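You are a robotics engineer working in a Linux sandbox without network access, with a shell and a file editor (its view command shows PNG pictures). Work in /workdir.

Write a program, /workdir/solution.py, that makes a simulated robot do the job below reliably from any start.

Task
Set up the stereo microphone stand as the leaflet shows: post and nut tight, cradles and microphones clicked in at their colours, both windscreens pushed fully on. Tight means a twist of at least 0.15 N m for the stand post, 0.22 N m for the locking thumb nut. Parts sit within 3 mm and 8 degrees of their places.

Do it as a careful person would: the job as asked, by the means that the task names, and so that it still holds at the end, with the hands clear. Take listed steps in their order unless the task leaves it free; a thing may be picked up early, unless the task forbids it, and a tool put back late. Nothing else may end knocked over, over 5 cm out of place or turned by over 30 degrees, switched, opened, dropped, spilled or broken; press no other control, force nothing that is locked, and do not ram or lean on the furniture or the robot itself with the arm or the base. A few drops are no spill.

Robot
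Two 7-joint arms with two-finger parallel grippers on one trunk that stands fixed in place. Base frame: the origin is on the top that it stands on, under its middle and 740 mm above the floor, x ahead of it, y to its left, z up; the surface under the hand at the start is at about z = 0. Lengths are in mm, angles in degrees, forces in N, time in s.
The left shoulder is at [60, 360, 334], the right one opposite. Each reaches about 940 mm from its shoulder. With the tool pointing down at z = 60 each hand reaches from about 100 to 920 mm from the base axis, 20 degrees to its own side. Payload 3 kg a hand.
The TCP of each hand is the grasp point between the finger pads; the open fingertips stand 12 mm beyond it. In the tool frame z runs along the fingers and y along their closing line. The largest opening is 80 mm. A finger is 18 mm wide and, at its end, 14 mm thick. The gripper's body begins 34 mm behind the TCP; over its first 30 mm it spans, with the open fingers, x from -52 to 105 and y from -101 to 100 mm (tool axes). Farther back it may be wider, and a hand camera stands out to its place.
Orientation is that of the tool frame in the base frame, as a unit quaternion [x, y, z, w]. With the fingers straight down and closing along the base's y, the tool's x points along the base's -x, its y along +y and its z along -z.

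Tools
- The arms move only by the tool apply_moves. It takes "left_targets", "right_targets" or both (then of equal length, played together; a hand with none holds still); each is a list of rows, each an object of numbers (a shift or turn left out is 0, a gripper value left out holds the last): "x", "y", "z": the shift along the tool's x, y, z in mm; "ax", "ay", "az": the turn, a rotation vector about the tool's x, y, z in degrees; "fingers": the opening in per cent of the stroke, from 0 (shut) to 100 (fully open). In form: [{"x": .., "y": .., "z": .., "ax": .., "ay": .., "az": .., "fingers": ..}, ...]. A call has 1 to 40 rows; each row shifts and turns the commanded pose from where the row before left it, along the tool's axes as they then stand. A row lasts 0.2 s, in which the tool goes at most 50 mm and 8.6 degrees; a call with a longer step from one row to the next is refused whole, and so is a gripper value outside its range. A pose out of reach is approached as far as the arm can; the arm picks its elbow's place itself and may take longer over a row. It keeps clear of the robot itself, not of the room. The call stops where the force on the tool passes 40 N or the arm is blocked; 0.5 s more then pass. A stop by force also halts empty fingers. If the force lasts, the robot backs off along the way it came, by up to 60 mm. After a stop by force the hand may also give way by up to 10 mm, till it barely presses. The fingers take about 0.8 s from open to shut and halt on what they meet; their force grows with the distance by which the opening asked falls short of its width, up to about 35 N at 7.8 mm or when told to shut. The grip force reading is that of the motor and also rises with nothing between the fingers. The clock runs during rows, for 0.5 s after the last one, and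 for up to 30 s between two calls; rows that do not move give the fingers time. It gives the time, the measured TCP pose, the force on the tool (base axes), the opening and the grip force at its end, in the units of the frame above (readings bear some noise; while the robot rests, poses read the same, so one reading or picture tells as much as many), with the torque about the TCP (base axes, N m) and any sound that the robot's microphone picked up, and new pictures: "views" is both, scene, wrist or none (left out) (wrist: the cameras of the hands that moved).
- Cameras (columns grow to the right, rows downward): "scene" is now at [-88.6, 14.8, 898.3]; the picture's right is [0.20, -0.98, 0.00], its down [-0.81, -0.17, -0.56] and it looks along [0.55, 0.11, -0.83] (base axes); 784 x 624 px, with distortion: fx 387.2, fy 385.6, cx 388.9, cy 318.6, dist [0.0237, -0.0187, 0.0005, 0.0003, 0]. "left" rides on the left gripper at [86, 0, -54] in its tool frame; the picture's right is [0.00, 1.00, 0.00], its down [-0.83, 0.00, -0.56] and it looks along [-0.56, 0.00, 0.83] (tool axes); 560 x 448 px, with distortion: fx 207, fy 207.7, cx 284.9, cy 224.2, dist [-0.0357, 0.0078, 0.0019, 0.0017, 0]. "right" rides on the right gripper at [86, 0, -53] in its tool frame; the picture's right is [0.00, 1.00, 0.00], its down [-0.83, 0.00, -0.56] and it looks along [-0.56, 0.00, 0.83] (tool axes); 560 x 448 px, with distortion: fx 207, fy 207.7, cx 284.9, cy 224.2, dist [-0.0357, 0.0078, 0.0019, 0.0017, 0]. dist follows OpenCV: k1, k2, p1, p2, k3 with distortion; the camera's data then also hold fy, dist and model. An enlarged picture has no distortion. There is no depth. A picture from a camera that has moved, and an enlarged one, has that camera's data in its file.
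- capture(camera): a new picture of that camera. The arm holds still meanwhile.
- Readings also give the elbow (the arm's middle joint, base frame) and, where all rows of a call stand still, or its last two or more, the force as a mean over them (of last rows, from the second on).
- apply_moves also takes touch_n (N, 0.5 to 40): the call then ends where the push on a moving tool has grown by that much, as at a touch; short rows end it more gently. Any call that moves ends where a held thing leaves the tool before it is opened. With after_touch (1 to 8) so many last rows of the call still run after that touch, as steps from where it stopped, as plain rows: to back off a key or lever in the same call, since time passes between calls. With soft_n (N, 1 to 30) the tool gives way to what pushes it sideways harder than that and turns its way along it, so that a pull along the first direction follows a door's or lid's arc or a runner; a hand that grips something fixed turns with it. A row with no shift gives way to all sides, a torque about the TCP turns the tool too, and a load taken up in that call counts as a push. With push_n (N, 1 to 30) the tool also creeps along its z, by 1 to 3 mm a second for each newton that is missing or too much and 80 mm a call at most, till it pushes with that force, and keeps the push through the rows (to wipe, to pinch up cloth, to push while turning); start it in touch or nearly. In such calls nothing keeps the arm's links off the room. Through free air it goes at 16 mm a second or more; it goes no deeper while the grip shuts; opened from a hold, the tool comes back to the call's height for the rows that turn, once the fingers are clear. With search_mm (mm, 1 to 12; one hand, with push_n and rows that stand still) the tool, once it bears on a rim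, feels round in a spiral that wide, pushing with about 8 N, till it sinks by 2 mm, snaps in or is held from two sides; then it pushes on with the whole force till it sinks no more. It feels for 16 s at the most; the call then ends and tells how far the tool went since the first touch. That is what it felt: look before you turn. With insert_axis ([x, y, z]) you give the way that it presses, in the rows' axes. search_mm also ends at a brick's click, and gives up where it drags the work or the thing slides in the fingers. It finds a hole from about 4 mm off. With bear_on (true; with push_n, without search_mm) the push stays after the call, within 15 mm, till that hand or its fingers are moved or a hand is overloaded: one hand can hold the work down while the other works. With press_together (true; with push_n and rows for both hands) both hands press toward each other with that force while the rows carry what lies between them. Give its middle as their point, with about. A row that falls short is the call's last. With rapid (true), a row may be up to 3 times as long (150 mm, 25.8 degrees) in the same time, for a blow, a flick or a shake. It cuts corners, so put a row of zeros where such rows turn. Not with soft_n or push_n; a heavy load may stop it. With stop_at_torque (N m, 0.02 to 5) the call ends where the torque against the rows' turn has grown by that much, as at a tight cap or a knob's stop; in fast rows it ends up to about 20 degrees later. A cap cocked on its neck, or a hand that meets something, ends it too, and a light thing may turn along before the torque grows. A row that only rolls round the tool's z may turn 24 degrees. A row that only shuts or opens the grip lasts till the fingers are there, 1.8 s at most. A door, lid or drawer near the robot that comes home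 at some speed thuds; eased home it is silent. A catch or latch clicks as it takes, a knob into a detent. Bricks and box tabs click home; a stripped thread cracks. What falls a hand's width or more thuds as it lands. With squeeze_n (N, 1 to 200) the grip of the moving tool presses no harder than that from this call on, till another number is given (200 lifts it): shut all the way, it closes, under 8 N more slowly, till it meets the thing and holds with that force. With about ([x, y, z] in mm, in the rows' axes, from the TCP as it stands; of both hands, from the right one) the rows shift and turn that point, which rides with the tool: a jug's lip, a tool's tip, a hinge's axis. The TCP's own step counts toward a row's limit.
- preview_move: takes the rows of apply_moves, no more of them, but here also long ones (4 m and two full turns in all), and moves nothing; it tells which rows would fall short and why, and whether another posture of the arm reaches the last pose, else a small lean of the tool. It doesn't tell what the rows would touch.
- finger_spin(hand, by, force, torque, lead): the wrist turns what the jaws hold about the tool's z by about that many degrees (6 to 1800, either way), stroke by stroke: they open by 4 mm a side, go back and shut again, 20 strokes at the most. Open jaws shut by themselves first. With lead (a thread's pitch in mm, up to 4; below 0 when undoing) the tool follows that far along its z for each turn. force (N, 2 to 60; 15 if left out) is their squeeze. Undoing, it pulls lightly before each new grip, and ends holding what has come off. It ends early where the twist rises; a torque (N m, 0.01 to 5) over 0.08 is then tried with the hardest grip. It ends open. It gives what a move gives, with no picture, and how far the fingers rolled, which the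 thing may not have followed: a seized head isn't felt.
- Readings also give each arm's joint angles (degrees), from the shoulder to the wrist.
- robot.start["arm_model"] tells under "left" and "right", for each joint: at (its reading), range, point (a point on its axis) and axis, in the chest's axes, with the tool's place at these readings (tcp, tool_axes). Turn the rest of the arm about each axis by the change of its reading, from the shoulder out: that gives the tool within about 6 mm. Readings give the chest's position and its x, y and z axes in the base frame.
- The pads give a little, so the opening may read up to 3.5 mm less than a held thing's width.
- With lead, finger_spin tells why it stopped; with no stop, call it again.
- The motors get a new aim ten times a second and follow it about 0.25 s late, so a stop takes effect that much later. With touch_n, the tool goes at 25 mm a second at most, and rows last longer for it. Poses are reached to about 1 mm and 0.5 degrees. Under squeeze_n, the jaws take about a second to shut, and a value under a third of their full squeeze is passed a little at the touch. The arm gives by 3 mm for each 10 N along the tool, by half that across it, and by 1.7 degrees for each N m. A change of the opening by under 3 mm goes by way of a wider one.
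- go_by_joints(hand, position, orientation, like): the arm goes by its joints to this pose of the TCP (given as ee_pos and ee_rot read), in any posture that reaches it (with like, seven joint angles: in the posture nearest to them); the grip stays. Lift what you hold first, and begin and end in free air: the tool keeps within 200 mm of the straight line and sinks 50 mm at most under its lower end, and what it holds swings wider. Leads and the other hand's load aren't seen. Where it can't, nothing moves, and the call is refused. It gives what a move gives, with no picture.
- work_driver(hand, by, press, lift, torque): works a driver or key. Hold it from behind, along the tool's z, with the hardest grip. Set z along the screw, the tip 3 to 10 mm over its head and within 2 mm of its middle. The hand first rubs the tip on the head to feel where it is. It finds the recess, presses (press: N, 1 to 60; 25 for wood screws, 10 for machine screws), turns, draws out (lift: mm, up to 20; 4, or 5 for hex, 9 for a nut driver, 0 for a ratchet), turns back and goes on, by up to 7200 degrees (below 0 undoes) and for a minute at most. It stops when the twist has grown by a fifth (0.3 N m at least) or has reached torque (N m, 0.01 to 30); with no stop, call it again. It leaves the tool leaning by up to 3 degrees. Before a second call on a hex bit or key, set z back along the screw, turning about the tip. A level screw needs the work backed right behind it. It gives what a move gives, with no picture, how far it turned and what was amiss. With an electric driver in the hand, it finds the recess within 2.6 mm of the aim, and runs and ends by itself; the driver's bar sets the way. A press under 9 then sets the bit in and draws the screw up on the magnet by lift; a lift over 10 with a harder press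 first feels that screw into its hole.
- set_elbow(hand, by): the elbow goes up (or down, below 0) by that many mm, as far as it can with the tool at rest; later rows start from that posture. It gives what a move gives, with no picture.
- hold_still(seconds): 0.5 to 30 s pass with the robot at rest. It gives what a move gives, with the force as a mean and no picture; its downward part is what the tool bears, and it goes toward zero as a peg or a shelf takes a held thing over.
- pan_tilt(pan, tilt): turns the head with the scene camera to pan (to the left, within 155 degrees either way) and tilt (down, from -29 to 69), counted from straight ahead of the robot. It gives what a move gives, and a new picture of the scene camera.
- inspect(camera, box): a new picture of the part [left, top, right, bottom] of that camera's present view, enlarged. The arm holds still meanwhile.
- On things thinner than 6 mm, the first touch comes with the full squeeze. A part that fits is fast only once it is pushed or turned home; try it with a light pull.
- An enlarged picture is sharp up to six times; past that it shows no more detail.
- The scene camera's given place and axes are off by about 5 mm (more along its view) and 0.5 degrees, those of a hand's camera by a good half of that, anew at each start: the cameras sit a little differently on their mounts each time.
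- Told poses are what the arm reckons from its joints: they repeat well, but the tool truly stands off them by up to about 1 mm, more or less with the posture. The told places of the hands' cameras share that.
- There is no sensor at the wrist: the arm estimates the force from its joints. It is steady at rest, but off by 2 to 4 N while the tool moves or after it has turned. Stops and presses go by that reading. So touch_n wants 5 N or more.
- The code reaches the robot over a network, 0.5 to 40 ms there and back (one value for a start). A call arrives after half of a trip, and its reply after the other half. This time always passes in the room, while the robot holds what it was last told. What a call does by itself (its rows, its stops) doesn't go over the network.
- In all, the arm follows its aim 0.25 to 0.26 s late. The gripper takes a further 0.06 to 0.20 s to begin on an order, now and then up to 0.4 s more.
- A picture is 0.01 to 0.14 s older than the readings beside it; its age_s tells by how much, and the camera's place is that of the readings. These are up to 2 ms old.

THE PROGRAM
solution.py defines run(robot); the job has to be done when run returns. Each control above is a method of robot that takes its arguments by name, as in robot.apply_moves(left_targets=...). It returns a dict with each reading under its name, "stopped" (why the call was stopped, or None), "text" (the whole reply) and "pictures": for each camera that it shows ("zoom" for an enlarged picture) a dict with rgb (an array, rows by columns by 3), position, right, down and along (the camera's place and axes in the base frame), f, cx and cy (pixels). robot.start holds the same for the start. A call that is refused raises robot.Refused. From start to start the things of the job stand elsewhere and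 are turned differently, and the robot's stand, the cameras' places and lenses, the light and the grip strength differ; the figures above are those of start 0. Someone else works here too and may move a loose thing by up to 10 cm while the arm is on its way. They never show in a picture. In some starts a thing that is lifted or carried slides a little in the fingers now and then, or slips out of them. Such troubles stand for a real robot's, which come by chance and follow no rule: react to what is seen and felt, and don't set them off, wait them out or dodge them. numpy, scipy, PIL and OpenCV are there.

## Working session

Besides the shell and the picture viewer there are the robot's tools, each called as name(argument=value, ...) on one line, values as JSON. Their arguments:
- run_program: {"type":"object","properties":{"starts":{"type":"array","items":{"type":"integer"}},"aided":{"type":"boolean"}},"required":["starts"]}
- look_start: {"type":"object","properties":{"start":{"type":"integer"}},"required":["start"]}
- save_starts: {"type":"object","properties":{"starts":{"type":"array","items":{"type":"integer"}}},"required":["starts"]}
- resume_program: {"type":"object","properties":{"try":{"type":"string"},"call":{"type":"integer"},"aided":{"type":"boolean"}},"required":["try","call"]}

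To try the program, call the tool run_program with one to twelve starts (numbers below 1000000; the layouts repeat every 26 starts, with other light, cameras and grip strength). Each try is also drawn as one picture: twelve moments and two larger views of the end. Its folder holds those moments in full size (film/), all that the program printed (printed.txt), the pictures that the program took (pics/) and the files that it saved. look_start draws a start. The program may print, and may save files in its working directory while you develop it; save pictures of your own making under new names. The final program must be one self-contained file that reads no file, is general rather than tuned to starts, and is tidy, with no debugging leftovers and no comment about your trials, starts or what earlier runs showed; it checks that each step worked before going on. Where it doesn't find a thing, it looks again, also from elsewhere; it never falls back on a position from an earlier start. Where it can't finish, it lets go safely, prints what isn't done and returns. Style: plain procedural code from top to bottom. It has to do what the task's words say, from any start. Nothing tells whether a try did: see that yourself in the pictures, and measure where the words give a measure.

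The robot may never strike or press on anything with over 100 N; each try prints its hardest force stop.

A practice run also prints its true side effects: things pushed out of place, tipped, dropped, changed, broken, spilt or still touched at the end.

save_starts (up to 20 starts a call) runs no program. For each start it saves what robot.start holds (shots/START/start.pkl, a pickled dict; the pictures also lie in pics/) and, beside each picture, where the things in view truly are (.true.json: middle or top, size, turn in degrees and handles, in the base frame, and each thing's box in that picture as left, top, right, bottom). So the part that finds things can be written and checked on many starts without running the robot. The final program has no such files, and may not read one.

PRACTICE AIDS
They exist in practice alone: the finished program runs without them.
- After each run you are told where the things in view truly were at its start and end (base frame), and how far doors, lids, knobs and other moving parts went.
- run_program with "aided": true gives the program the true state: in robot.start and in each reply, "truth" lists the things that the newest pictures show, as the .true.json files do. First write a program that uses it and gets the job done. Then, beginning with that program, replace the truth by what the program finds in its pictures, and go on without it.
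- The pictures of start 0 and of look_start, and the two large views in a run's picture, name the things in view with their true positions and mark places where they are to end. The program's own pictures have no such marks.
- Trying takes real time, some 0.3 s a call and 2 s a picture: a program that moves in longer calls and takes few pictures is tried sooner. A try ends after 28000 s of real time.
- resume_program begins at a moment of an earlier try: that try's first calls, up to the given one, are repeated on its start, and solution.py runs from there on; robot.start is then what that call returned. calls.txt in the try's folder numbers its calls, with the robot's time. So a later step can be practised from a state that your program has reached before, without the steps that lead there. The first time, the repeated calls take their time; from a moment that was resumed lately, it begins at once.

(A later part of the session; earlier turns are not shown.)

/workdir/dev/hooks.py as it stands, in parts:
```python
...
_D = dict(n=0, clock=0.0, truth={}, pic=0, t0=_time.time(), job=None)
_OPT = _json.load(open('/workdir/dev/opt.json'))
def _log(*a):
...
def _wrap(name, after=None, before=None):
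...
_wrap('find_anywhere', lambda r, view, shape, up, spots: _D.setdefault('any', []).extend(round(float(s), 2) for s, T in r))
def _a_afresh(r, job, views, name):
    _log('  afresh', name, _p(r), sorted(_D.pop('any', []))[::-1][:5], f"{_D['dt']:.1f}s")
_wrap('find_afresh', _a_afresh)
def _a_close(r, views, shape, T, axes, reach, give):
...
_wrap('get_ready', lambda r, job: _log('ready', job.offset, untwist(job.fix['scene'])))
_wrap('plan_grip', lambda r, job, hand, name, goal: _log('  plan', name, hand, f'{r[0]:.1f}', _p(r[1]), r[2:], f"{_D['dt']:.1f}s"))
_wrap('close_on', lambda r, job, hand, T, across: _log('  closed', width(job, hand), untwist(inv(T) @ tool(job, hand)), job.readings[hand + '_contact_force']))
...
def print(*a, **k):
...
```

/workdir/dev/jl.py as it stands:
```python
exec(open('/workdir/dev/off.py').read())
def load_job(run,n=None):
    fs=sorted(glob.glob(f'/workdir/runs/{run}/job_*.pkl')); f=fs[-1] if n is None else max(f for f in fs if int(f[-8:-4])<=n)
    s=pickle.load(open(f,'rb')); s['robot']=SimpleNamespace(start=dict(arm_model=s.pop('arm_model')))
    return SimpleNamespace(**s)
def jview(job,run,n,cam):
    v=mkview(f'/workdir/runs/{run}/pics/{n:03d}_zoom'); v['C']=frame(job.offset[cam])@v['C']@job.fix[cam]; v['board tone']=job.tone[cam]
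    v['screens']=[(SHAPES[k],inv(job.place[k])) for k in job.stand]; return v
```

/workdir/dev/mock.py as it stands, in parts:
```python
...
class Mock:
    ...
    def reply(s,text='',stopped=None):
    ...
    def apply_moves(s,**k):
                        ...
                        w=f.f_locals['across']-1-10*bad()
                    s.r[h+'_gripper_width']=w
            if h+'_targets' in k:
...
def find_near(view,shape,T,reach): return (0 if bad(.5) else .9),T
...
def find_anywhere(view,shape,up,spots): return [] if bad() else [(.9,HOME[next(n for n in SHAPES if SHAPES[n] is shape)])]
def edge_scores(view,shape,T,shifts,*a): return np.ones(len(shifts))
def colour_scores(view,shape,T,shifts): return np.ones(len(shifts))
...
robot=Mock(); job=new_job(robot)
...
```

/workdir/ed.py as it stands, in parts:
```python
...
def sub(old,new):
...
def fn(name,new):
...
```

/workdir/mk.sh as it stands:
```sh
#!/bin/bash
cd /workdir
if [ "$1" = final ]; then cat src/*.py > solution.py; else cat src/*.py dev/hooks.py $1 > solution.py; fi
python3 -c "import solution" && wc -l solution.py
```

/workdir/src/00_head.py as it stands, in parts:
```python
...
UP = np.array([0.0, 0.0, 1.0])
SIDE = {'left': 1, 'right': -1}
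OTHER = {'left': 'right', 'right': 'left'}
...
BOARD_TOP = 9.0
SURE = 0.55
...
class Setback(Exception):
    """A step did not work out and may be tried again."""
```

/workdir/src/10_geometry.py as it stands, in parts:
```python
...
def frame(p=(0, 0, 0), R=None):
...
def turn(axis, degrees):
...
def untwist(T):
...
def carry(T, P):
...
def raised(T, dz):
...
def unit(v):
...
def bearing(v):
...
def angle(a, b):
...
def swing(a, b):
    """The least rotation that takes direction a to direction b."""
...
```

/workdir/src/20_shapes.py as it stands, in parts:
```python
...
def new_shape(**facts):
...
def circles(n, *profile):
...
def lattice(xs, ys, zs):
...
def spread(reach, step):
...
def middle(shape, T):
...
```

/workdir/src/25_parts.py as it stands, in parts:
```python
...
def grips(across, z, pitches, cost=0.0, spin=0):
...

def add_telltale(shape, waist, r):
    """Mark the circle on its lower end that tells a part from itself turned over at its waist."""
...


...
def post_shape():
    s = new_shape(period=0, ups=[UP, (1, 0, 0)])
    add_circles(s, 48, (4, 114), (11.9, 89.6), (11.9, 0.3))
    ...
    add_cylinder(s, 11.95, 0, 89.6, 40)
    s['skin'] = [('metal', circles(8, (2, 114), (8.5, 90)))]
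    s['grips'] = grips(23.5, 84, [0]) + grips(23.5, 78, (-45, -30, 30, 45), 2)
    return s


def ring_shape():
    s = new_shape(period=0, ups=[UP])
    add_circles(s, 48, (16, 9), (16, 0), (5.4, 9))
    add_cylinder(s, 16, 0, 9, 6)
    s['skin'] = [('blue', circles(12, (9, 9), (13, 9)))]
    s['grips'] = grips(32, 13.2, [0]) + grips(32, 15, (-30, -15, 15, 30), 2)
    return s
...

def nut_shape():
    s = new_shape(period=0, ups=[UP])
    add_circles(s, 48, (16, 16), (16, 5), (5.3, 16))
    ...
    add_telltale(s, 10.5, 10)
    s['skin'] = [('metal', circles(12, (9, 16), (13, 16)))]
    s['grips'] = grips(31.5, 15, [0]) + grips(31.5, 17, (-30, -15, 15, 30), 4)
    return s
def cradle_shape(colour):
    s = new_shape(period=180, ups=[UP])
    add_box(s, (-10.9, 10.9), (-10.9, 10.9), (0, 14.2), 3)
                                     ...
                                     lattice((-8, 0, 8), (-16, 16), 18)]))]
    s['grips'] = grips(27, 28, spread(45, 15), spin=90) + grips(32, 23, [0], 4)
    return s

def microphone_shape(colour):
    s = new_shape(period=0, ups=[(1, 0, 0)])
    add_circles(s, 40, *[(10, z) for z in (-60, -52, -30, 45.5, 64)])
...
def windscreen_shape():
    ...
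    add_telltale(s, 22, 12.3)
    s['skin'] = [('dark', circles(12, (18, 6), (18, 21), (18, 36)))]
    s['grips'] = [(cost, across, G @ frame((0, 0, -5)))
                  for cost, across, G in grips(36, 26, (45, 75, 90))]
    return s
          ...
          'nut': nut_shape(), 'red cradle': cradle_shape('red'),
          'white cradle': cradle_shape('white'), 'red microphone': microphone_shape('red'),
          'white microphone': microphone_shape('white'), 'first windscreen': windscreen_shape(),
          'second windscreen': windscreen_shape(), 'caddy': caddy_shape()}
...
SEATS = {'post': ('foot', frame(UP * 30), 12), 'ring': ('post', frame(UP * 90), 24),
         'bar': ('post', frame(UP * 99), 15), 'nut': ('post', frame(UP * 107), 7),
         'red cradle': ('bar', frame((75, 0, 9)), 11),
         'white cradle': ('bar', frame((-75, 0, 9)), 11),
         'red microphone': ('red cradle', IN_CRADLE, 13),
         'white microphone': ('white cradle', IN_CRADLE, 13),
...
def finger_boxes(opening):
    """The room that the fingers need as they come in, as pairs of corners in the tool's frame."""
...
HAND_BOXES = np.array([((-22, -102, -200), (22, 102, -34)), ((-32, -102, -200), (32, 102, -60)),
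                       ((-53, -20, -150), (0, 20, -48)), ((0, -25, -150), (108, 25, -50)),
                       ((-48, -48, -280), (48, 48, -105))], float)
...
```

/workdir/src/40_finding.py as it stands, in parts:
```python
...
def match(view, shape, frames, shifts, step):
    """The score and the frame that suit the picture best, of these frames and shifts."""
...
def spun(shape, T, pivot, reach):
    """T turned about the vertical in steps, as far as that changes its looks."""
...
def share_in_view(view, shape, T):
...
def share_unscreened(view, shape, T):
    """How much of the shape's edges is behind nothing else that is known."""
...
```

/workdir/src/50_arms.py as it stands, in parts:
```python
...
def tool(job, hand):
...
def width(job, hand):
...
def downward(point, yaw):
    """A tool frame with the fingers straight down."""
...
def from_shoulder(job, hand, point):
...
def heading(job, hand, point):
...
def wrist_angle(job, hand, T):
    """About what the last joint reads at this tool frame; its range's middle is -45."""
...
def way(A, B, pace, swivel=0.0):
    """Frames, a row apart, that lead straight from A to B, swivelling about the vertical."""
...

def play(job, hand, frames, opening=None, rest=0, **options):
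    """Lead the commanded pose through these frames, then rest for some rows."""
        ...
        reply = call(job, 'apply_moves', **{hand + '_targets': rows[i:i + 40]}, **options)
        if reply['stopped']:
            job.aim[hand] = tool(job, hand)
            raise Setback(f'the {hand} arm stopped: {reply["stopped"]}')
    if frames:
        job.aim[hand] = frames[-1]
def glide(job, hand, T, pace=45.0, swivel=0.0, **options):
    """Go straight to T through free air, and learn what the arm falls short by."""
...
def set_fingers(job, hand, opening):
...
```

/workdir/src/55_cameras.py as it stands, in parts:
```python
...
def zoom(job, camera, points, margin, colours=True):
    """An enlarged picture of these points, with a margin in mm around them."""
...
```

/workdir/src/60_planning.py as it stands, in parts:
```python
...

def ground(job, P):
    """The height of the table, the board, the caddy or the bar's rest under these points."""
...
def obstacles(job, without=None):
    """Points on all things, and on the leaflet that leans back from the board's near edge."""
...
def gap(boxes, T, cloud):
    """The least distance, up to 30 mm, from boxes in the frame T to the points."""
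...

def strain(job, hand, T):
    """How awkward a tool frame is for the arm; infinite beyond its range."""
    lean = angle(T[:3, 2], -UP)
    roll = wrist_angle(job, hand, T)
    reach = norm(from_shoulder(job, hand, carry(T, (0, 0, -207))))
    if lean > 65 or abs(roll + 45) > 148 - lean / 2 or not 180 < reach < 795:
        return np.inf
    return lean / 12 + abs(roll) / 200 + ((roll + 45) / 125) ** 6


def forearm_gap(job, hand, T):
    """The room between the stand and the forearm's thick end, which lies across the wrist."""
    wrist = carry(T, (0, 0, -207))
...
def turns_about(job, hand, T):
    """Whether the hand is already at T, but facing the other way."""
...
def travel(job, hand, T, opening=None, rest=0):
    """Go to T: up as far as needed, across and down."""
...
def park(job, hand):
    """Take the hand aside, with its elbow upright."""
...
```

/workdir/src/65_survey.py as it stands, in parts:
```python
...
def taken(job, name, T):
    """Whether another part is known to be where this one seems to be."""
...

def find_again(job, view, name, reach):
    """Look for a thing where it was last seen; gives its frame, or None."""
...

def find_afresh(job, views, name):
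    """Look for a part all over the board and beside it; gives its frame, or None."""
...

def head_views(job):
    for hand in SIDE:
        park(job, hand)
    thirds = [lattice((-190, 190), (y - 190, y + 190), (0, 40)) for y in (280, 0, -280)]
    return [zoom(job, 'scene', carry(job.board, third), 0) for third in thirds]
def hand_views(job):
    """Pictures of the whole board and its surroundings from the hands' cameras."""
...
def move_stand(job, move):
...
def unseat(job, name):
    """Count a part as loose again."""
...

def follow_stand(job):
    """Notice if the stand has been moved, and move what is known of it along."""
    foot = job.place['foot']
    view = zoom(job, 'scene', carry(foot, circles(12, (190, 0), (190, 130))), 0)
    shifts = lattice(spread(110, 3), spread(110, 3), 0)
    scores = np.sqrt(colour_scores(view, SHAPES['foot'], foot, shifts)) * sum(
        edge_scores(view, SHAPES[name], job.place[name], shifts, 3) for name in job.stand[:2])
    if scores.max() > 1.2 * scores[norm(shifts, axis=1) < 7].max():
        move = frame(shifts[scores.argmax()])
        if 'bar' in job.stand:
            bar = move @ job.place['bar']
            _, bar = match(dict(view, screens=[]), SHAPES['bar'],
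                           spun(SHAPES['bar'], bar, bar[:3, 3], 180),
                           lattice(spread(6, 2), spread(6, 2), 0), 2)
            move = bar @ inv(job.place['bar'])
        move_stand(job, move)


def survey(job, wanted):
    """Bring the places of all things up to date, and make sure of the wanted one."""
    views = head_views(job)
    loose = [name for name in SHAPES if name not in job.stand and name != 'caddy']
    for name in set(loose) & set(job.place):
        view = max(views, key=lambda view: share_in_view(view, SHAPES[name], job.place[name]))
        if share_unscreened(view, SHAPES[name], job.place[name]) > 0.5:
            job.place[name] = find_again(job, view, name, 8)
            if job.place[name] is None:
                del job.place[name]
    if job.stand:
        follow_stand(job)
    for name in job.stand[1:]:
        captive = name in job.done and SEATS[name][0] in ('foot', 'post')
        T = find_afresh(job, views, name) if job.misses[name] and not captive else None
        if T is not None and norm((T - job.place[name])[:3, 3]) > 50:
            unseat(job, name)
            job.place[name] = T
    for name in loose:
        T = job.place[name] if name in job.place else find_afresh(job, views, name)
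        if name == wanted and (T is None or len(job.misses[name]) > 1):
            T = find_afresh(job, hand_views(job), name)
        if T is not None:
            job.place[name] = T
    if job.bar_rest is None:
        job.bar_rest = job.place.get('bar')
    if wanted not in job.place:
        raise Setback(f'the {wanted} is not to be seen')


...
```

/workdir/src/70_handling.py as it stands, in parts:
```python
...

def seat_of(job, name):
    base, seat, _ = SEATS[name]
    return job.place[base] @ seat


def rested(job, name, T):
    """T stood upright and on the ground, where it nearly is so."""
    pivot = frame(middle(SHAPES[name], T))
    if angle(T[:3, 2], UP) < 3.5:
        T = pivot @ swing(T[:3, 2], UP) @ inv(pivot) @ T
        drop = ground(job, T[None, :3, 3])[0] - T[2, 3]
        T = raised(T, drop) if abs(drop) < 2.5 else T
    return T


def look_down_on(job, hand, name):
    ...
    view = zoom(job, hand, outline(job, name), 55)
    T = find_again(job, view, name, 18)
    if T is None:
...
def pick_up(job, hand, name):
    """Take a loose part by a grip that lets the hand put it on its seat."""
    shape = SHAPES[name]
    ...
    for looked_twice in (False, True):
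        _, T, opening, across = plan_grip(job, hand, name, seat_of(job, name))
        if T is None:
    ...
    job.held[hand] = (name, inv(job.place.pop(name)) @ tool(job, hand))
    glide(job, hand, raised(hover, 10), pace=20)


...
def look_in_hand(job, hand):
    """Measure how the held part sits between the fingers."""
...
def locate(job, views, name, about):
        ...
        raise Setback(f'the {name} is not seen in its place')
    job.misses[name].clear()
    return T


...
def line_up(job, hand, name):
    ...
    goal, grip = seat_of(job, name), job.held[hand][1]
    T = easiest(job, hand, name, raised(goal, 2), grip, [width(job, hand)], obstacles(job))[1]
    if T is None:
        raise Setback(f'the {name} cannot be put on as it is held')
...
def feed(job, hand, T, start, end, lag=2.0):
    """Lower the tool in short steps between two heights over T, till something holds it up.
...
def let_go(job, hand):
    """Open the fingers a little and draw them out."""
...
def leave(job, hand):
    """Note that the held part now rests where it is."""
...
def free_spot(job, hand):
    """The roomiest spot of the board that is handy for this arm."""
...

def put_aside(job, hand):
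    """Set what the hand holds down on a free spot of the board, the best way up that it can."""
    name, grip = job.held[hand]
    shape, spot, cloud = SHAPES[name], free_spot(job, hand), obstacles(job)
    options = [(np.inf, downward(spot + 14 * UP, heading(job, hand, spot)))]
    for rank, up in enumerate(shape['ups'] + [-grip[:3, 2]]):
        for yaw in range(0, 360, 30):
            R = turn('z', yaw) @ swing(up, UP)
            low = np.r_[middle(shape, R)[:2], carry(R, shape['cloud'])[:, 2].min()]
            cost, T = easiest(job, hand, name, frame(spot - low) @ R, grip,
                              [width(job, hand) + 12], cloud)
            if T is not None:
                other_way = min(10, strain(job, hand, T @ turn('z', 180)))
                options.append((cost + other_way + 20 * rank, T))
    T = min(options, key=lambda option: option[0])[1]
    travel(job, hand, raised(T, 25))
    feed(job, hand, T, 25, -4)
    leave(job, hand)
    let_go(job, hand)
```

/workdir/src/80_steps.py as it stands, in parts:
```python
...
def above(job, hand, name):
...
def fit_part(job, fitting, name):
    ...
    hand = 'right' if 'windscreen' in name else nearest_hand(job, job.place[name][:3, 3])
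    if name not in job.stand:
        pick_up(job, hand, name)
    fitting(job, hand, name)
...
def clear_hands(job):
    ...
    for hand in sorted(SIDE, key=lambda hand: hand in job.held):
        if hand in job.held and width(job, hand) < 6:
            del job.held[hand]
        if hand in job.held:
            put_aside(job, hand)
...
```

```bash
cd /workdir; cat dev/ik.py | head -40; python3 - <<'E'
import pickle,numpy as np
np.set_printoptions(suppress=True,precision=1,linewidth=200)
m=pickle.load(open('/workdir/shots/0/start.pkl','rb'))['arm_model']['left']
print(np.array(m['range']).tolist()); print(np.array(m['at'])); print(np.array(m['point']).round().tolist()); print(np.array(m['axis']).round(2).tolist(), m['tcp'])
E
grep -A3 -B3 "does not reach" runs/029_start62/log.txt | cut -c1-150 | head -5; grep -B2 "ring has moved" runs/029_start{63,70}/log.txt | cut -c22-170; grep -B3 "windscreen is not where" runs/029_start6[14]/log.txt | cut -c22-170
```

```text
exec(open('dev/off.py').read())
st=pickle.load(open('shots/0/start.pkl','rb'))
def fk(h,q):
    m=st['arm_model'][h]; T=frame((0,0,334)); J=[]
    for a,a0,p,ax in zip(q,m['at'],m['point'],m['axis']):
        J.append((carry(T,p),T[:3,:3]@ax)); T=T@frame(p)@twist(np.r_[0,0,0,np.array(ax)*(a-a0)])@frame(-np.array(p))
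    X=T@frame(m['tcp'],Rot.from_matrix(np.array(m['tool_axes']).T).as_matrix())
    return X,np.array([np.r_[np.cross(ax,X[:3,3]-p)*np.pi/180,ax] for p,ax in J]).T,J
def follow(h,q,frames,W=np.ones(7)):
    q=np.array(q,float); out=[]
    for F in frames:
        for _ in range(3):
            X,J,_=fk(h,q); e=np.r_[(F-X)[:3,3],untwist(F@inv(X))[3:]]
            q+=W*(np.linalg.pinv(J*W)@e)
        out.append(q.copy())
    return np.array(out)
if __name__=='__main__':
    q0=[-8,-26,-3,146,-2,61,1]; A=fk('left',q0)[0]; print(A[:3,3])
    for p,yaw,true in (((456,150,275),-93.8,[78,-29,-63,151,39,38,-108]),((605,139.6,277),-95,[32,12,-24,119,64,66,-123])):
        B=downward(p,yaw)@turn('y',-50)
        print(follow('left',q0,way(A,B,5,yaw-11.5))[-1].round(),true)
    print(follow('left',q0,way(A,downward((547,66,190),-31),5,-42.5))[-1].round(),[19,14,13,122,-4,43,3])
[[-164.0, 164.0], [-99.0, 99.0], [-164.0, 164.0], [6.0, 174.0], [-164.0, 164.0], [-33.0, 179.0], [-209.0, 119.0]]
[  7.8  -5.    4.8 129.2   0.5  55.8  12.3]
[[60.0, 360.0, 0.0], [60.0, 360.0, 0.0], [33.0, 364.0, 315.0], [113.0, 346.0, 322.0], [468.0, 267.0, 174.0], [468.0, 267.0, 174.0], [554.0, 248.0, 67.0]]
[[0.0, 0.0, -1.0], [0.14, 0.99, 0.0], [0.09, -0.01, -1.0], [0.22, 0.98, 0.01], [-0.81, 0.18, 0.56], [0.21, 0.98, 0.0], [0.0, -0.0, 1.0]] [554.0, 248.6, -32.7]
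[404 756s]   near red cradle 0.49 [554.4 271.3   9.5] z[-0.03  0.06  1.  ] xb-50.4 moved [-0.3 -0.6  0. ]
[404 756s]   plan red cradle left 1.2 [553.5 273.   37.5] z[ 0.03 -0.06 -1.  ] xb39.6 (47, 27) 0.0s
[406 760s]   plan red cradle left 0.9 [552.7 272.   37. ] z[ 0.  0. -1.] xb36.3 (47, 27) 0.1s
[410 766s] >>> Setback: the left arm does not reach [553. 272.  87.].
[413 774s] ===== red cradle real 1669
txt-[81 247s]   near ring 0.97 [647.2 130.7   8.4] z[0.   0.01 1.  ] xb0.0 moved [-0.2  0.8 -0.6]
txt-[81 247s]   plan ring left 0.6 [647.2 130.7  22.2] z[ 0.  0. -1.] xb165.0 (52, 32) 0.0s
txt:[83 248s] >>> Setback: the ring has moved.

txt-[88 251s]   near ring 0.96 [424.4 333.6   9.4] z[0.   0.01 1.  ] xb0.0 moved [-0.5  2.   0.5]
txt-[88 251s]   plan ring left 0.9 [424.4 333.6  22.2] z[ 0.  0. -1.] xb-150.0 (52, 32) 0.0s
txt:[90 253s] >>> Setback: the ring has moved.
txt-[548 912s]   TRUE wind[518,-39,179]/-25/90
txt-[548 912s]   near second windscreen 0.63 [692.3 397.6  26.7] z[-0.45  0.89  0.  ] xb-63.1 moved [ 0.3 -0.   0. ]
txt-[552 918s]   near second windscreen 0.29 [687.9 420.7  25.5] z[-0.   -1.    0.07] xb91.2 moved [  6.4 -22.3   0.4]
txt:[552 918s] >>> Setback: the second windscreen is not where it was.

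txt-[457 818s]   TRUE wind[567,-48,180]/-25/90
txt-[457 818s]   near second windscreen 0.64 [733.2 413.5  26.6] z[-0.44  0.9   0.01] xb-63.7 moved [ 0.2  0.1 -0. ]
txt-[461 824s]   near second windscreen 0.43 [723.2 461.7  31. ] z[ 0.09 -0.99 -0.08] xb-84.0 moved [2.8 2.9 2.2]
txt:[461 824s] >>> Setback: the second windscreen is not where it was.
```

```bash
cd /workdir; cp -r src bak/src_029; cat > /tmp/e5.py <<'E'
from ed import *
# parts
sub('''def add_telltale(''','''def righting_grips(across, upper, waist, lower, spin=0):
    """Grips for a fallen part: to stand it up, to turn it as it lies, and to get it off its head."""
    return (grips(across, upper, [-38], 2, spin) + grips(across, waist, (-90, 90), 2, spin)
            + grips(across, lower, [-128], 2, spin))


def add_telltale(''')
sub("""SIDE = {'left'""","""SIDEWAYS, OVER = (1, 0, 0), (0.001, 0, -1)
SIDE = {'left'""")
sub("s = new_shape(period=0, ups=[UP, (1, 0, 0)])","s = new_shape(period=0, ups=[UP, SIDEWAYS])")
sub("circles(8, (2, 114), (8.5, 90))","circles(8, (2, 114), (8.5, 90), (12, 60), (12, 30))")
sub("grips(23.5, 78, (-45, -30, 30, 45), 2)","grips(23.5, 78, [40], 2) + righting_grips(23.5, 79, 50, 9)")
sub("""def ring_shape():
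    s = new_shape(period=0, ups=[UP])""","""def ring_shape():
    s = new_shape(period=0, ups=[UP, SIDEWAYS])""")
sub("(16, 9), (16, 0), (5.4, 9))","(16, 9), (16, 0), (5.4, 9), (5.4, 0))")
sub("circles(12, (9, 9), (13, 9))","circles(12, (9, 9), (13, 9), (16, 4.5), (11, 0))")
sub("    s['grips'] = grips(32, 13.2, [0]) + grips(32, 15, (-30, -15, 15, 30), 2)","""    s['grips'] = (grips(32, 13.2, [0]) + grips(32, 15, (-30, -15, 15, 30, 45), 2)
                  + righting_grips(32, 12, 4.5, -4))""")
sub("""def nut_shape():
    s = new_shape(period=0, ups=[UP])""","""def nut_shape():
    s = new_shape(period=0, ups=[UP, SIDEWAYS, OVER])""")
sub("circles(12, (9, 16), (13, 16))","circles(12, (9, 16), (13, 16), (16, 10.5), (13, 5))")
sub("    s['grips'] = grips(31.5, 15, [0]) + grips(31.5, 17, (-30, -15, 15, 30), 4)","""    s['grips'] = (grips(31.5, 15, [0]) + grips(31.5, 17, (-30, 30, 45), 4)
                  + righting_grips(31.5, 15, 10.5, 0.5))""")
sub("s = new_shape(period=180, ups=[UP])","s = new_shape(period=180, ups=[UP, SIDEWAYS, (0, 1, 0), OVER])")
sub("    s['grips'] = grips(27, 28, spread(45, 15), spin=90) + grips(32, 23, [0], 4)","""    s['grips'] = (grips(27, 28, spread(45, 15), spin=90) + righting_grips(27, 28, 24, 22, spin=90)
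                  + grips(32, 23, (0, 40), 4) + righting_grips(32, 21, 18, 15))""")
sub("""def microphone_shape(colour):
    s = new_shape(period=0, ups=[(1, 0, 0)])""","""def microphone_shape(colour):
    s = new_shape(period=0, ups=[SIDEWAYS])""")
sub("s = new_shape(period=0, ups=[(1, 0, 0)])","s = new_shape(period=0, ups=[SIDEWAYS, UP, OVER])")
sub("circles(12, (18, 6), (18, 21), (18, 36))","circles(12, (15, 0), (18, 6), (18, 21), (18, 36), (7, 48))")
sub("grips(36, 26, (45, 75, 90))","grips(36, 26, (-128, -90, 52, 75, 90, 130))")
# planning
fn('strain','''
def strain(job, hand, T):
    """How awkward a tool frame is for the arm; infinite beyond its range."""
    lean = angle(T[:3, 2], -UP)
    roll = wrist_angle(job, hand, T)
    arm = from_shoulder(job, hand, carry(T, (0, 0, -207)))
    ahead = T[:2, 2] @ unit(arm)
    if (lean > 62 or ahead > 0.52 or abs(roll + 45) > 148 - lean / 2
            or not 180 < norm(arm) < 795 - lean / 1.5):
        return np.inf
    return lean / 12 + 10 * max(0.0, ahead - 0.3) + abs(roll) / 200 + ((roll + 45) / 125) ** 6
''')
fn('easiest','''
def holds(name, T, grip):
    """The tool frames that hold a part at T by this grip."""
    return [T @ turn('z', a) @ grip for a in range(0, 360, SHAPES[name]['period'] or 15)]


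def easiest(job, hand, frames, openings, cloud):
    """The cost of the best of these tool frames, and that frame, raised clear of the ground."""
    options = [(strain(job, hand, T), T) for T in frames if T[2, 2] < -0.4]
    fingers = np.vstack([finger_boxes(opening) for opening in openings])
    corners = np.vstack([lattice(*box.T) for box in np.vstack([fingers, HAND_BOXES + 3 * UP])])
    best = (np.inf, None)
    for cost, T in sorted(options, key=lambda option: option[0]):
        if cost >= best[0]:
            break
        P = carry(T, corners)
        lift = max(0.0, (ground(job, P) + 1.2 - P[:, 2]).max())
        T = raised(T, lift)
        room = np.array([gap(fingers, T, cloud), gap(HAND_BOXES, T, cloud)])
        if lift < 6 and room.min() > 0.3:
            cost += lift + ((10, 30) / np.minimum(room, (10, 30))).sum() - 3
            cost += max(0.0, 15 - forearm_gap(job, hand, T)) / 2 + 40 * turns_about(job, hand, T)
            cost += 5 ** sum(norm(untwist(inv(F) @ T)) < 10 for F in job.bad_grips)
            best = min(best, (cost, T), key=lambda option: option[0])
    return best


def seating(job, hand, name, grip, across, cloud):
    """The cost and the tool frame of putting a part on its seat by this grip, from above."""
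    frames = holds(name, raised(seat_of(job, name), 2), grip)
    frames = [T for T in frames if angle(T[:3, 2], -UP) < 24]
    return easiest(job, hand, frames, (across, across + 10), cloud)


def ways_to_lay(shape, grip):
    """The leans of the tool that set a part down steadily, each with a cost, the best first."""
    tilts = np.array([angle(up, UP) for up in shape['ups']])
    ways = []
    for lean in range(-40, 51, 5):
        misses = np.abs(tilts - angle((grip @ turn('y', -lean))[:3, 2], -UP))
        wrong = abs(tilts[misses.argmin()] - tilts[0])
        ways.append((wrong / 3 + misses.min() / 3 + (misses.min() / 12) ** 4, lean))
    return sorted(ways)
''')
fn('plan_grip','''
def plan_grip(job, hand, name):
    """The cost, tool frame, opening and width of the best grip on a loose part.

    Best is one that seats the part, next one that sets it down the right way up."""
    shape, cloud = SHAPES[name], obstacles(job, name)
    best = (np.inf, None, None, None)
    for base, across, grip in sorted(shape['grips'], key=lambda grip: grip[0]):
        if base >= best[0] or gap(HAND_BOXES, grip, shape['cloud']) < 2:
            continue
        base += min(seating(job, hand, name, grip, across, cloud)[0] / 3,
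                    30 + ways_to_lay(shape, grip)[0][0])
        frames = holds(name, job.place[name], grip)
        for slack, extra in ((20, 0.0), (14, 0.5), (9, 1.5), (5, 4.0)):
            if base + extra < best[0]:
                cost, T = easiest(job, hand, frames, (across, across + slack), cloud)
                if base + extra + cost < best[0]:
                    best = (base + extra + cost, T, across + slack, across)
    return best
''')
fn('seat_of','')
sub('''def ground(job, P):''','''def seat_of(job, name):
    base, seat, _ = SEATS[name]
    return job.place[base] @ seat


def ground(job, P):''')
# survey
fn('find_again','''
def searches(job, views, name, reach):
    """Lists of finds: within reach of where a part was, then all over the bench, each way up."""
    shape = SHAPES[name]
    if name in job.place:
        view = max(views, key=lambda view: share_in_view(view, shape, job.place[name]))
        yield [find_near(view, shape, job.place[name], reach)]
    spots = carry(job.board, lattice(np.arange(-195, 160, 3), spread(560, 3), 0))
    for other in set(job.place) - set(job.stand) - {name, 'caddy'}:
        spots = spots[norm((spots - middle(SHAPES[other], job.place[other]))[:, :2], axis=1) > 16]
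    on_rest = name == 'bar' and job.bar_rest is None
    spots[:, 2] = BOARD_TOP + 12 if on_rest else ground(job, spots)
    for up in shape['ups']:
        yield [find for view in views for find in find_anywhere(view, shape, up, spots)]
''')
fn('find_afresh','''
def look_for(job, views, name, reach=8):
    """The frame of a loose part, or None. Places where it was missed before count for less."""
    best = (-np.inf, None)
    for finds in searches(job, views, name, reach):
        for sure, T in finds:
            doubt = sum(0.25 for p in job.misses[name] if norm(p - middle(SHAPES[name], T)) < 10)
            if sure > SURE and sure - doubt > best[0] + 0.02 and not taken(job, name, T):
                best = (sure - doubt, T)
        if best[0] > 0.82:
            break
    return best[1]
''')
fn('follow_stand','''
def follow_stand(job):
    """Notice if the stand has been moved or turned, and move what is known of it along."""
    foot = job.place['foot']
    view = zoom(job, 'scene', carry(foot, circles(12, (190, 0), (190, 130))), 0)
    shifts = lattice(spread(110, 3), spread(110, 3), 0)
    near = norm(shifts, axis=1) < 7
    scores = np.sqrt(colour_scores(view, SHAPES['foot'], foot, shifts)) * sum(
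        edge_scores(view, SHAPES[name], job.place[name], shifts, 3) for name in job.stand[:2])
    if scores.max() > 1.2 * scores[near].max():
        move_stand(job, frame(shifts[scores.argmax()]))
    if 'bar' in job.stand:
        view, shape, bar = dict(view, screens=[]), SHAPES['bar'], job.place['bar']
        score, T = match(view, shape, spun(shape, bar, bar[:3, 3], 90), shifts[near], 3)
        if score > 1.3 * match(view, shape, [bar], shifts[near], 3)[0]:
            move_stand(job, frame(bar[:3, 3], T[:3, :3]) @ inv(bar))
''')
fn('survey','''
def survey(job, wanted):
    """Bring the places of all things up to date, and make sure of the wanted one."""
    for hand in SIDE:
        park(job, hand)
    if job.stand:
        follow_stand(job)
    views = head_views(job)
    for name in job.stand[1:]:
        captive = name in job.done and SEATS[name][0] in ('foot', 'post')
        T = look_for(job, views, name) if job.misses[name] and not captive else None
        if T is not None and norm((T - job.place[name])[:3, 3]) > 50:
            unseat(job, name)
            job.place[name] = T
    for name in (name for name in SHAPES if name not in job.stand and name != 'caddy'):
        if name in job.place and 0.5 > max(share_unscreened(view, SHAPES[name], job.place[name])
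                                           for view in views):
            continue
        T = look_for(job, views, name)
        if name == wanted and (T is None or len(job.misses[name]) > 1):
            T = look_for(job, hand_views(job), name)
        job.place.pop(name, None)
        if T is not None:
            job.place[name] = T
    if job.bar_rest is None:
        job.bar_rest = job.place.get('bar')
    if wanted not in job.place:
        raise Setback(f'the {wanted} is not to be seen')
''')
sub("""def head_views(job):
    for hand in SIDE:
        park(job, hand)
""","""def head_views(job):
""")
# handling
fn('rested','''
def rested(job, name, T):
    """T upright where it nearly is so, and on the ground where it nearly is there."""
    pivot = frame(middle(SHAPES[name], T))
    if angle(T[:3, 2], UP) < 3.5:
        T = pivot @ swing(T[:3, 2], UP) @ inv(pivot) @ T
    drop = ground(job, pivot[None, :3, 3])[0] - carry(T, SHAPES[name]['cloud'])[:, 2].min()
    return raised(T, drop) if -2.5 < drop < 3.5 else T
''')
sub("T = find_again(job, view, name, 18)","T = look_for(job, [view], name, 18)")
sub("plan_grip(job, hand, name, seat_of(job, name))","plan_grip(job, hand, name)")
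sub('''"""Take a loose part by a grip that lets the hand put it on its seat."""''','''"""Take a loose part by the best grip that there is room for."""''')
sub("""    glide(job, hand, raised(hover, 10), pace=20)
""","""    job.misses[name].clear()
    glide(job, hand, raised(T, 65), pace=20)
""")
sub("""    T = easiest(job, hand, name, raised(goal, 2), grip, [width(job, hand)], obstacles(job))[1]
""","""    T = seating(job, hand, name, grip, width(job, hand), obstacles(job))[1]
""")
fn('put_aside','''
def put_aside(job, hand):
    """Set what the hand holds down on a free spot of the board, the handiest way that it can."""
    name, grip = job.held[hand]
    shape, spot, cloud = SHAPES[name], free_spot(job, hand), obstacles(job)
    seat, yaw = seat_of(job, name), heading(job, hand, spot)
    handy = seat[:3, 2] + 0.5 * turn('z', yaw)[:3, 0]
    options = [(np.inf, downward(spot + 14 * UP, yaw))]
    for (cost, lean), roll in product(ways_to_lay(shape, grip)[:6], range(0, 360, 30)):
        R = downward((0, 0, 0), yaw + roll) @ turn('y', lean) @ inv(grip)
        low = np.r_[middle(shape, R)[:2], carry(R, shape['cloud'])[:, 2].min()]
        cost += (angle(R[:3, 2], handy) + (name == 'bar') * angle(R[:3, 0], seat[:3, 0])) / 6
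        more, T = easiest(job, hand, [frame(spot - low) @ R @ grip], [width(job, hand) + 12], cloud)
        options.append((cost + more, T))
    T = min(options, key=lambda option: option[0])[1]
    travel(job, hand, raised(T, 20))
    feed(job, hand, T, 20, -1)
    leave(job, hand)
    let_go(job, hand)


def fetch(job, hand, name):
    """Pick a part up, ready to be seated; one that lies badly is first set down a better way."""
    for _ in range(4):
        pick_up(job, hand, name)
        grip = job.held[hand][1]
        if seating(job, hand, name, grip, width(job, hand), obstacles(job))[1] is not None:
            return
        look_in_hand(job, hand)
        put_aside(job, hand)
    raise Setback(f'the {name} cannot be taken the right way round')
''')
sub("""    if name not in job.stand:
        pick_up(job, hand, name)""","""    if name not in job.stand:
        fetch(job, hand, name)""")
sub("""        if reply['stopped']:
            job.aim[hand] = tool(job, hand)
            raise Setback(f'the {hand} arm stopped: {reply["stopped"]}')
    if frames:""","""        check_move(job, hand, reply)
    if frames:""")
sub("""    if reply['stopped']:
        raise Setback(f'the {hand} arm stopped: {reply["stopped"]}')
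""","""    check_move(job, hand, reply)
""")
sub('''def play(''','''def check_move(job, hand, reply):
    """Make sure that a move came to its end, with the held part still in the fingers."""
    lost = hand in job.held and width(job, hand) < 6
    if lost or reply['stopped']:
        job.aim[hand] = tool(job, hand)
        raise Setback(f'the {job.held.pop(hand)[0]} slipped out of the fingers' if lost
                      else f'the {hand} arm was {reply["stopped"]}')


def play(''')
sub("""        if hand in job.held and width(job, hand) < 6:
            del job.held[hand]
""","")
# hooks
sub("def _a_afresh(r, job, views, name):\n    _log(","def _a_afresh(r, job, views, name, *a):\n    if 'any' in _D: _log(")
sub("_wrap('find_afresh', _a_afresh)","_wrap('look_for', _a_afresh)")
sub("lambda r, job, hand, name, goal: _log('  plan'","lambda r, job, hand, name: _log('  plan'")
E
PYTHONPATH=/workdir python3 /tmp/e5.py && ./mk.sh; ls runs/029_start69/pics | tail -4; grep -c . runs/029_start69/calls.txt; tail -3 runs/029_start69/calls.txt | cut -c1-150; cat runs/029_start69/pics/$(ls runs/029_start69/pics | grep zoom.json | tail -1) | tr -d ' \n' | cut -c1-400
```

```text
1957 solution.py
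384_zoom.json
384_zoom.png
386_zoom.json
386_zoom.png
364
362 569.5 s apply_moves
363 570.6 s apply_moves
364 571.7 s apply_moves
{"position":[399.4,-126.8,314.0],"right":[-0.562,0.8272,0.0012],"down":[0.6839,0.4638,0.5631],"along":[0.4653,0.3172,-0.8264],"f":366.1,"cx":283.6,"cy":415.6,"age_s":0.083}
```

```bash
cd /workdir; cat >> dev/jl.py <<'E'
def pics(run):
    out=[]
    for f in sorted(glob.glob(f'/workdir/runs/{run}/pics/*_zoom.json'),key=lambda f:int(f.split('/')[-1].split('_')[0])):
        out.append((int(f.split('/')[-1].split('_')[0]),np.array(json.load(open(f))['position'])))
    return out
def pic_of_call(run,n):
    k=sum(1 for l in open(f'/workdir/runs/{run}/calls.txt') if 'inspect' in l and int(l.split()[0])<=n)
    return pics(run)[k-1][0]
def cview(job,run,n,cam): return jview(job,run,pic_of_call(run,n),cam)
def show_search(job,views,name,reach=8):
    for finds in searches(job,views,name,reach):
        finds=sorted(finds,key=lambda f:-f[0])[:2]
        print('   ',' | '.join(f"{s:.2f} {middle(SHAPES[name],T).round().astype(int)} tilt{angle(T[:3,2],UP):.0f} b{bearing(T[:3,2]):.0f}" for s,T in finds))
E
cat > /tmp/t1.py <<'E'
exec(open('/workdir/dev/jl.py').read())
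for run,n,name,h in (('029_start62',207,'red cradle',404),('029_start69',196,'nut',None),('029_start70',224,'red cradle',284)):
    job=load_job(run,n); job.place.pop(name,None); t=time.time()
    vs=[cview(job,run,k,'scene') for k in (n-2,n-1,n)]
    print(run,'head'); show_search(job,vs,name); job.place[name]=look_for(job,vs,name)
    if h:
        print(' hand'); v=cview(job,run,h,'left'); show_search(job,[v],name,18); job.place[name]=look_for(job,[v],name,18)
    job.place[name]=rested(job,name,job.place[name]); r=plan_grip(job,'left',name); print(' plan',r[0],r[1][:3,3],r[1][:3,2],r[2:],time.time()-t)
E
python3 /tmp/t1.py
```

```text
029_start62 head
    0.44 [539 280  28] tilt0 b125 | 0.43 [551 273  28] tilt0 b154
    0.79 [550 282  22] tilt90 b-50 | 0.77 [550 282  22] tilt90 b-50
    0.65 [548 281  25] tilt90 b-50 | 0.64 [549 281  25] tilt90 b-50
    0.41 [556 271  28] tilt180 b-118 | 0.39 [556 271  28] tilt180 b-144
 hand
    0.84 [549 280  22] tilt91 b-50
    0.47 [554 272  28] tilt4 b154 | 0.38 [539 285  27] tilt1 b47
    0.84 [550 280  22] tilt91 b-50 | 0.61 [560 268  21] tilt94 b129
    0.53 [548 279  26] tilt88 b-55 | 0.36 [555 269  27] tilt88 b130
    0.50 [551 271  27] tilt171 b-14 | 0.48 [554 276  30] tilt174 b-90
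 plan 48.718591841293375 [550.78 278.37  25.71] [-0.52  0.61 -0.6 ] (52, 32) 16.391143083572388
029_start69 head
    0.49 [ 401 -231   22] tilt0 b92 | 0.47 [ 557 -143   22] tilt0 b107
    0.88 [567 212  25] tilt90 b-139 | 0.55 [ 527 -256   30] tilt90 b71
    0.48 [ 649 -264   12] tilt0 b-2 | 0.47 [ 561 -144   17] tilt0 b24
 plan 64.132100374273 [565.52 210.64  24.81] [ 0.  0. -1.] (51.5, 31.5) 11.568408250808716
029_start70 head
    0.48 [413 158  28] tilt0 b167 | 0.45 [527 -57  28] tilt0 b-135
    0.88 [418 163  22] tilt90 b76 | 0.87 [418 163  22] tilt90 b77
    0.66 [417 162  25] tilt90 b75 | 0.63 [417 162  25] tilt90 b76
    0.34 [416 164  28] tilt180 b-163 | 0.33 [417 167  28] tilt180 b173
 hand
    0.90 [418 164  24] tilt91 b76
    0.61 [418 167  27] tilt2 b153 | 0.40 [417 183  28] tilt1 b176
    0.90 [418 164  24] tilt91 b76 | 0.30 [423 185  24] tilt88 b-107
    0.61 [418 164  23] tilt89 b76 | 0.09 [404 180  25] tilt90 b-14
    0.46 [421 169  27] tilt178 b-110
 plan 63.14733814572119 [417.36 163.23  22.77] [-0.   -0.01 -1.  ] (46, 32) 9.882413625717163
```

```bash
cd /workdir; cat > dev/exp_drop.py <<'E'
# ======== EXPERIMENT: drop parts on purpose
_fetch = fetch
_dropped = set()
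def fetch(job, hand, name):
    rng = _D.setdefault('rng', np.random.default_rng(int(job.robot.start['pictures']['scene']['rgb'].sum()) % 100000))
    chance = _OPT['drop'][name.split()[-1]]
    if name not in _dropped:
        _dropped.add(name)
        if rng.random() < chance:
            pick_up(job, hand, name)
            pitch = rng.uniform(0, {'bar': 8, 'microphone': 15, 'post': 15}.get(name.split()[-1], 45))
            T = raised(job.aim[hand], 8) @ frame((rng.uniform(-12, 12), rng.uniform(-12, 12), 0)) @ turn('y', pitch) @ turn('x', rng.uniform(-12, 12))
            glide(job, hand, T)
            _log('  DROP', name, round(pitch))
            del job.held[hand]
            set_fingers(job, hand, width(job, hand) + 6)
            raise Setback(f'(dropped the {name})')
    _fetch(job, hand, name)
E
echo '{"dump":1,"limit":6000,"drop":{"post":0.5,"ring":0.3,"bar":0.4,"nut":0.7,"cradle":0.7,"microphone":0.5,"windscreen":0.7},"resume":""}' > dev/opt.json
for a in "1 0" "3 0.1"; do (timeout 550 python3 dev/mock.py $a > /tmp/mock_${a// /_}.txt 2>&1 &) ; done; sleep 70; for f in /tmp/mock_[13]_*.txt; do echo $f $(grep -c Setback $f); tail -n 3 $f; done
cat > /tmp/t2.py <<'E'
exec(open('/workdir/dev/jl.py').read())
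job=load_job('029_start62',190)
def travel(job,hand,T,**k): job.aim[hand]=T
def feed(job,hand,T,*a): job.aim[hand]=T
def tool(job,hand): return job.aim[hand]
def let_go(job,hand): job.aim[hand]=raised(job.aim[hand],150)
for name,hand,p in (('nut','left',(600,200,9)),('red cradle','left',(600,200,9)),('post','right',(600,200,9)),('first windscreen','right',(470,-300,9)),('ring','left',(600,200,9))):
  if name=='post': hand='left'
  for up in SHAPES[name]['ups'][1:]:
    for yaw in (10,170):
        job=load_job('029_start62',190); 
        if 'wind' in name:
            for k in ('red cradle','white cradle','red microphone','white microphone'): job.place[k]=seat_of(job,k); job.stand.append(k)
        if name in job.stand:
            for k in job.stand[job.stand.index(name):]: job.place.pop(k)
            job.stand=job.stand[:job.stand.index(name)]
        R=turn('z',yaw)@swing(up,UP); job.place[name]=frame(p-np.r_[middle(SHAPES[name],R)[:2],carry(R,SHAPES[name]['cloud'])[:,2].min()])@R
        o=[]
        for i in range(4):
            c,T,op,ac=plan_grip(job,hand,name)
            if T is None: o.append('NONE'); break
            job.readings[hand+'_gripper_width']=ac; job.held[hand]=(name,inv(job.place.pop(name))@T); job.aim[hand]=raised(T,65)
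            o.append(f'pick {c:.0f} lean{angle(T[:3,2],-UP):.0f} r{wrist_angle(job,hand,T):.0f}')
            if seating(job,hand,name,job.held[hand][1],ac,obstacles(job))[1] is not None: o.append('OK'); break
            put_aside(job,hand); T=job.aim[hand]; P=job.place[name]; t=angle(P[:3,2],UP); o.append(f'lay lean{angle(T[:3,2],-UP):.0f} r{wrist_angle(job,hand,T):.0f} tilt{t:.0f}')
            pv=frame(middle(SHAPES[name],P)); want=UP if t<45 else unit(P[:3,2]*(1,1,0)) if t<135 else -UP
            P=pv@swing(P[:3,2],want)@inv(pv)@P; job.place[name]=raised(P,9-carry(P,SHAPES[name]['cloud'])[:,2].min())
        print(name[-6:],up[1:],yaw,'; '.join(o))
E
python3 /tmp/t2.py
```

```text
/tmp/mock_1_0.txt 1
The second windscreen is on.
The stand is set up.
calls 864
/tmp/mock_3_0.1.txt 7
Setback: the bar has moved.
Not done: bar, nut, red cradle, white cradle, red microphone, white microphone, first windscreen, second windscreen.
calls 437
nut (0, 0) 10 pick 62 lean0 r27; lay lean0 r-180 tilt90; pick 37 lean52 r0; lay lean30 r-90 tilt8; pick 0 lean0 r-0; OK
nut (0, 0) 170 pick 37 lean52 r6; lay lean30 r-90 tilt8; pick 0 lean0 r-0; OK
nut (0, -1) 10 pick 67 lean52 r-4; lay lean30 r0 tilt98; pick 37 lean52 r0; lay lean30 r-90 tilt8; pick 0 lean0 r-0; OK
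nut (0, -1) 170 pick 67 lean52 r7; lay lean30 r0 tilt98; pick 37 lean52 r0; lay lean30 r-90 tilt8; pick 0 lean0 r-0; OK
cradle (0, 0) 10 pick 62 lean0 r26; lay lean0 r-150 tilt90; pick 39 lean52 r30; lay lean30 r30 tilt8; pick 0 lean0 r-60; OK
cradle (0, 0) 170 pick 39 lean52 r6; lay lean30 r30 tilt8; pick 0 lean0 r-60; OK
cradle (1, 0) 10 pick 62 lean0 r-63; lay lean0 r0 tilt90; pick 35 lean45 r0; lay lean35 r-60 tilt10; pick 0 lean0 r-60; OK
cradle (1, 0) 170 pick 62 lean0 r-84; lay lean0 r-150 tilt90; pick 36 lean45 r30; lay lean35 r-60 tilt10; pick 0 lean0 r-60; OK
cradle (0, -1) 10 pick 67 lean52 r27; lay lean30 r30 tilt98; pick 39 lean52 r30; lay lean30 r30 tilt8; pick 0 lean0 r-60; OK
cradle (0, -1) 170 pick 67 lean52 r7; lay lean30 r30 tilt98; pick 39 lean52 r30; lay lean30 r30 tilt8; pick 0 lean0 r-60; OK
post (0, 0) 10 pick 64 lean0 r26; lay lean0 r-180 tilt90; pick 41 lean52 r0; lay lean35 r60 tilt3; pick 0 lean0 r0; OK
post (0, 0) 170 pick 41 lean52 r6; lay lean35 r60 tilt3; pick 0 lean0 r0; OK
screen [0. 1.] 10 pick 36 lean52 r-17; lay lean20 r-30 tilt72; pick 4 lean15 r-30; OK
screen [0. 1.] 170 pick 35 lean52 r48; lay lean20 r-30 tilt72; pick 4 lean15 r-30; OK
screen (0, -1) 10 pick 36 lean52 r58; lay lean20 r30 tilt108; pick 64 lean42 r-155; lay lean35 r-120 tilt95; pick 4 lean15 r-120; OK
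screen (0, -1) 170 pick 36 lean52 r48; lay lean20 r30 tilt108; pick 64 lean42 r-155; lay lean35 r-120 tilt95; pick 4 lean15 r-120; OK
ring (0, 0) 10 pick 62 lean0 r27; lay lean0 r-180 tilt90; pick 37 lean52 r0; lay lean25 r0 tilt13; pick 0 lean0 r0; OK
ring (0, 0) 170 pick 37 lean52 r6; lay lean25 r0 tilt13; pick 0 lean0 r0; OK
```

```bash
cd /workdir; grep Setb /tmp/mock_3_0.1.txt /tmp/mock_1_0.txt | cut -c1-120
```

```text
/tmp/mock_3_0.1.txt:Setback: the fingers did not close on the part alone.
/tmp/mock_3_0.1.txt:Setback: the bar has slid too far in the fingers.
/tmp/mock_3_0.1.txt:Setback: the fingers did not close on the part alone.
/tmp/mock_3_0.1.txt:Setback: the left arm was force.
/tmp/mock_3_0.1.txt:Setback: the bar cannot be taken the right way round.
/tmp/mock_3_0.1.txt:Setback: the fingers did not close on the part alone.
/tmp/mock_3_0.1.txt:Setback: the bar has moved.
/tmp/mock_1_0.txt:Setback: the white microphone does not click in.
```

```bash
cd /workdir; sed -e "s/^for name,hand,p in .*/for name,hand,p in (('bar','left',(600,200,9)),('bar','right',(600,-50,9)),('red microphone','right',(600,-300,9))):/" -e "s/\['ups'\]\[1:\]/['ups'][:1]/" -e "s/for yaw in (10,170)/for yaw in range(10,360,50)/" -e "s/if 'wind' in name:/if 'micro' in name:/" -e "s/,'red microphone','white microphone'): job.place/): job.place/" /tmp/t2.py > /tmp/t3.py; cp /tmp/t2.py dev/tchain.py; python3 /tmp/t3.py | cut -c1-200
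```

```text
bar [0. 1.] 10 pick 2 lean0 r-153; OK
bar [0. 1.] 60 pick 2 lean0 r-103; OK
bar [0. 1.] 110 pick 1 lean0 r-53; OK
bar [0. 1.] 160 pick 1 lean0 r-3; OK
bar [0. 1.] 210 pick 1 lean0 r47; OK
bar [0. 1.] 260 pick 4 lean0 r97; OK
bar [0. 1.] 310 pick 14 lean0 r-33; OK
bar [0. 1.] 10 NONE
bar [0. 1.] 60 NONE
bar [0. 1.] 110 pick 6 lean0 r-80; OK
bar [0. 1.] 160 NONE
bar [0. 1.] 210 NONE
bar [0. 1.] 260 pick 24 lean0 r-50; OK
bar [0. 1.] 310 pick 8 lean0 r-100; OK
ophone (0, 0) 10 pick 4 lean0 r-4; OK
ophone (0, 0) 60 pick 5 lean0 r-56; OK
ophone (0, 0) 110 pick 5 lean0 r-106; OK
ophone (0, 0) 160 pick 6 lean0 r-155; OK
ophone (0, 0) 210 pick 30 lean0 r-24; lay lean0 r-180 tilt90; pick 4 lean0 r-0; OK
ophone (0, 0) 260 pick 8 lean0 r103; OK
ophone (0, 0) 310 pick 5 lean0 r59; OK
```

```bash
cd /workdir; ./mk.sh dev/exp_drop.py
```

```text
1975 solution.py
```

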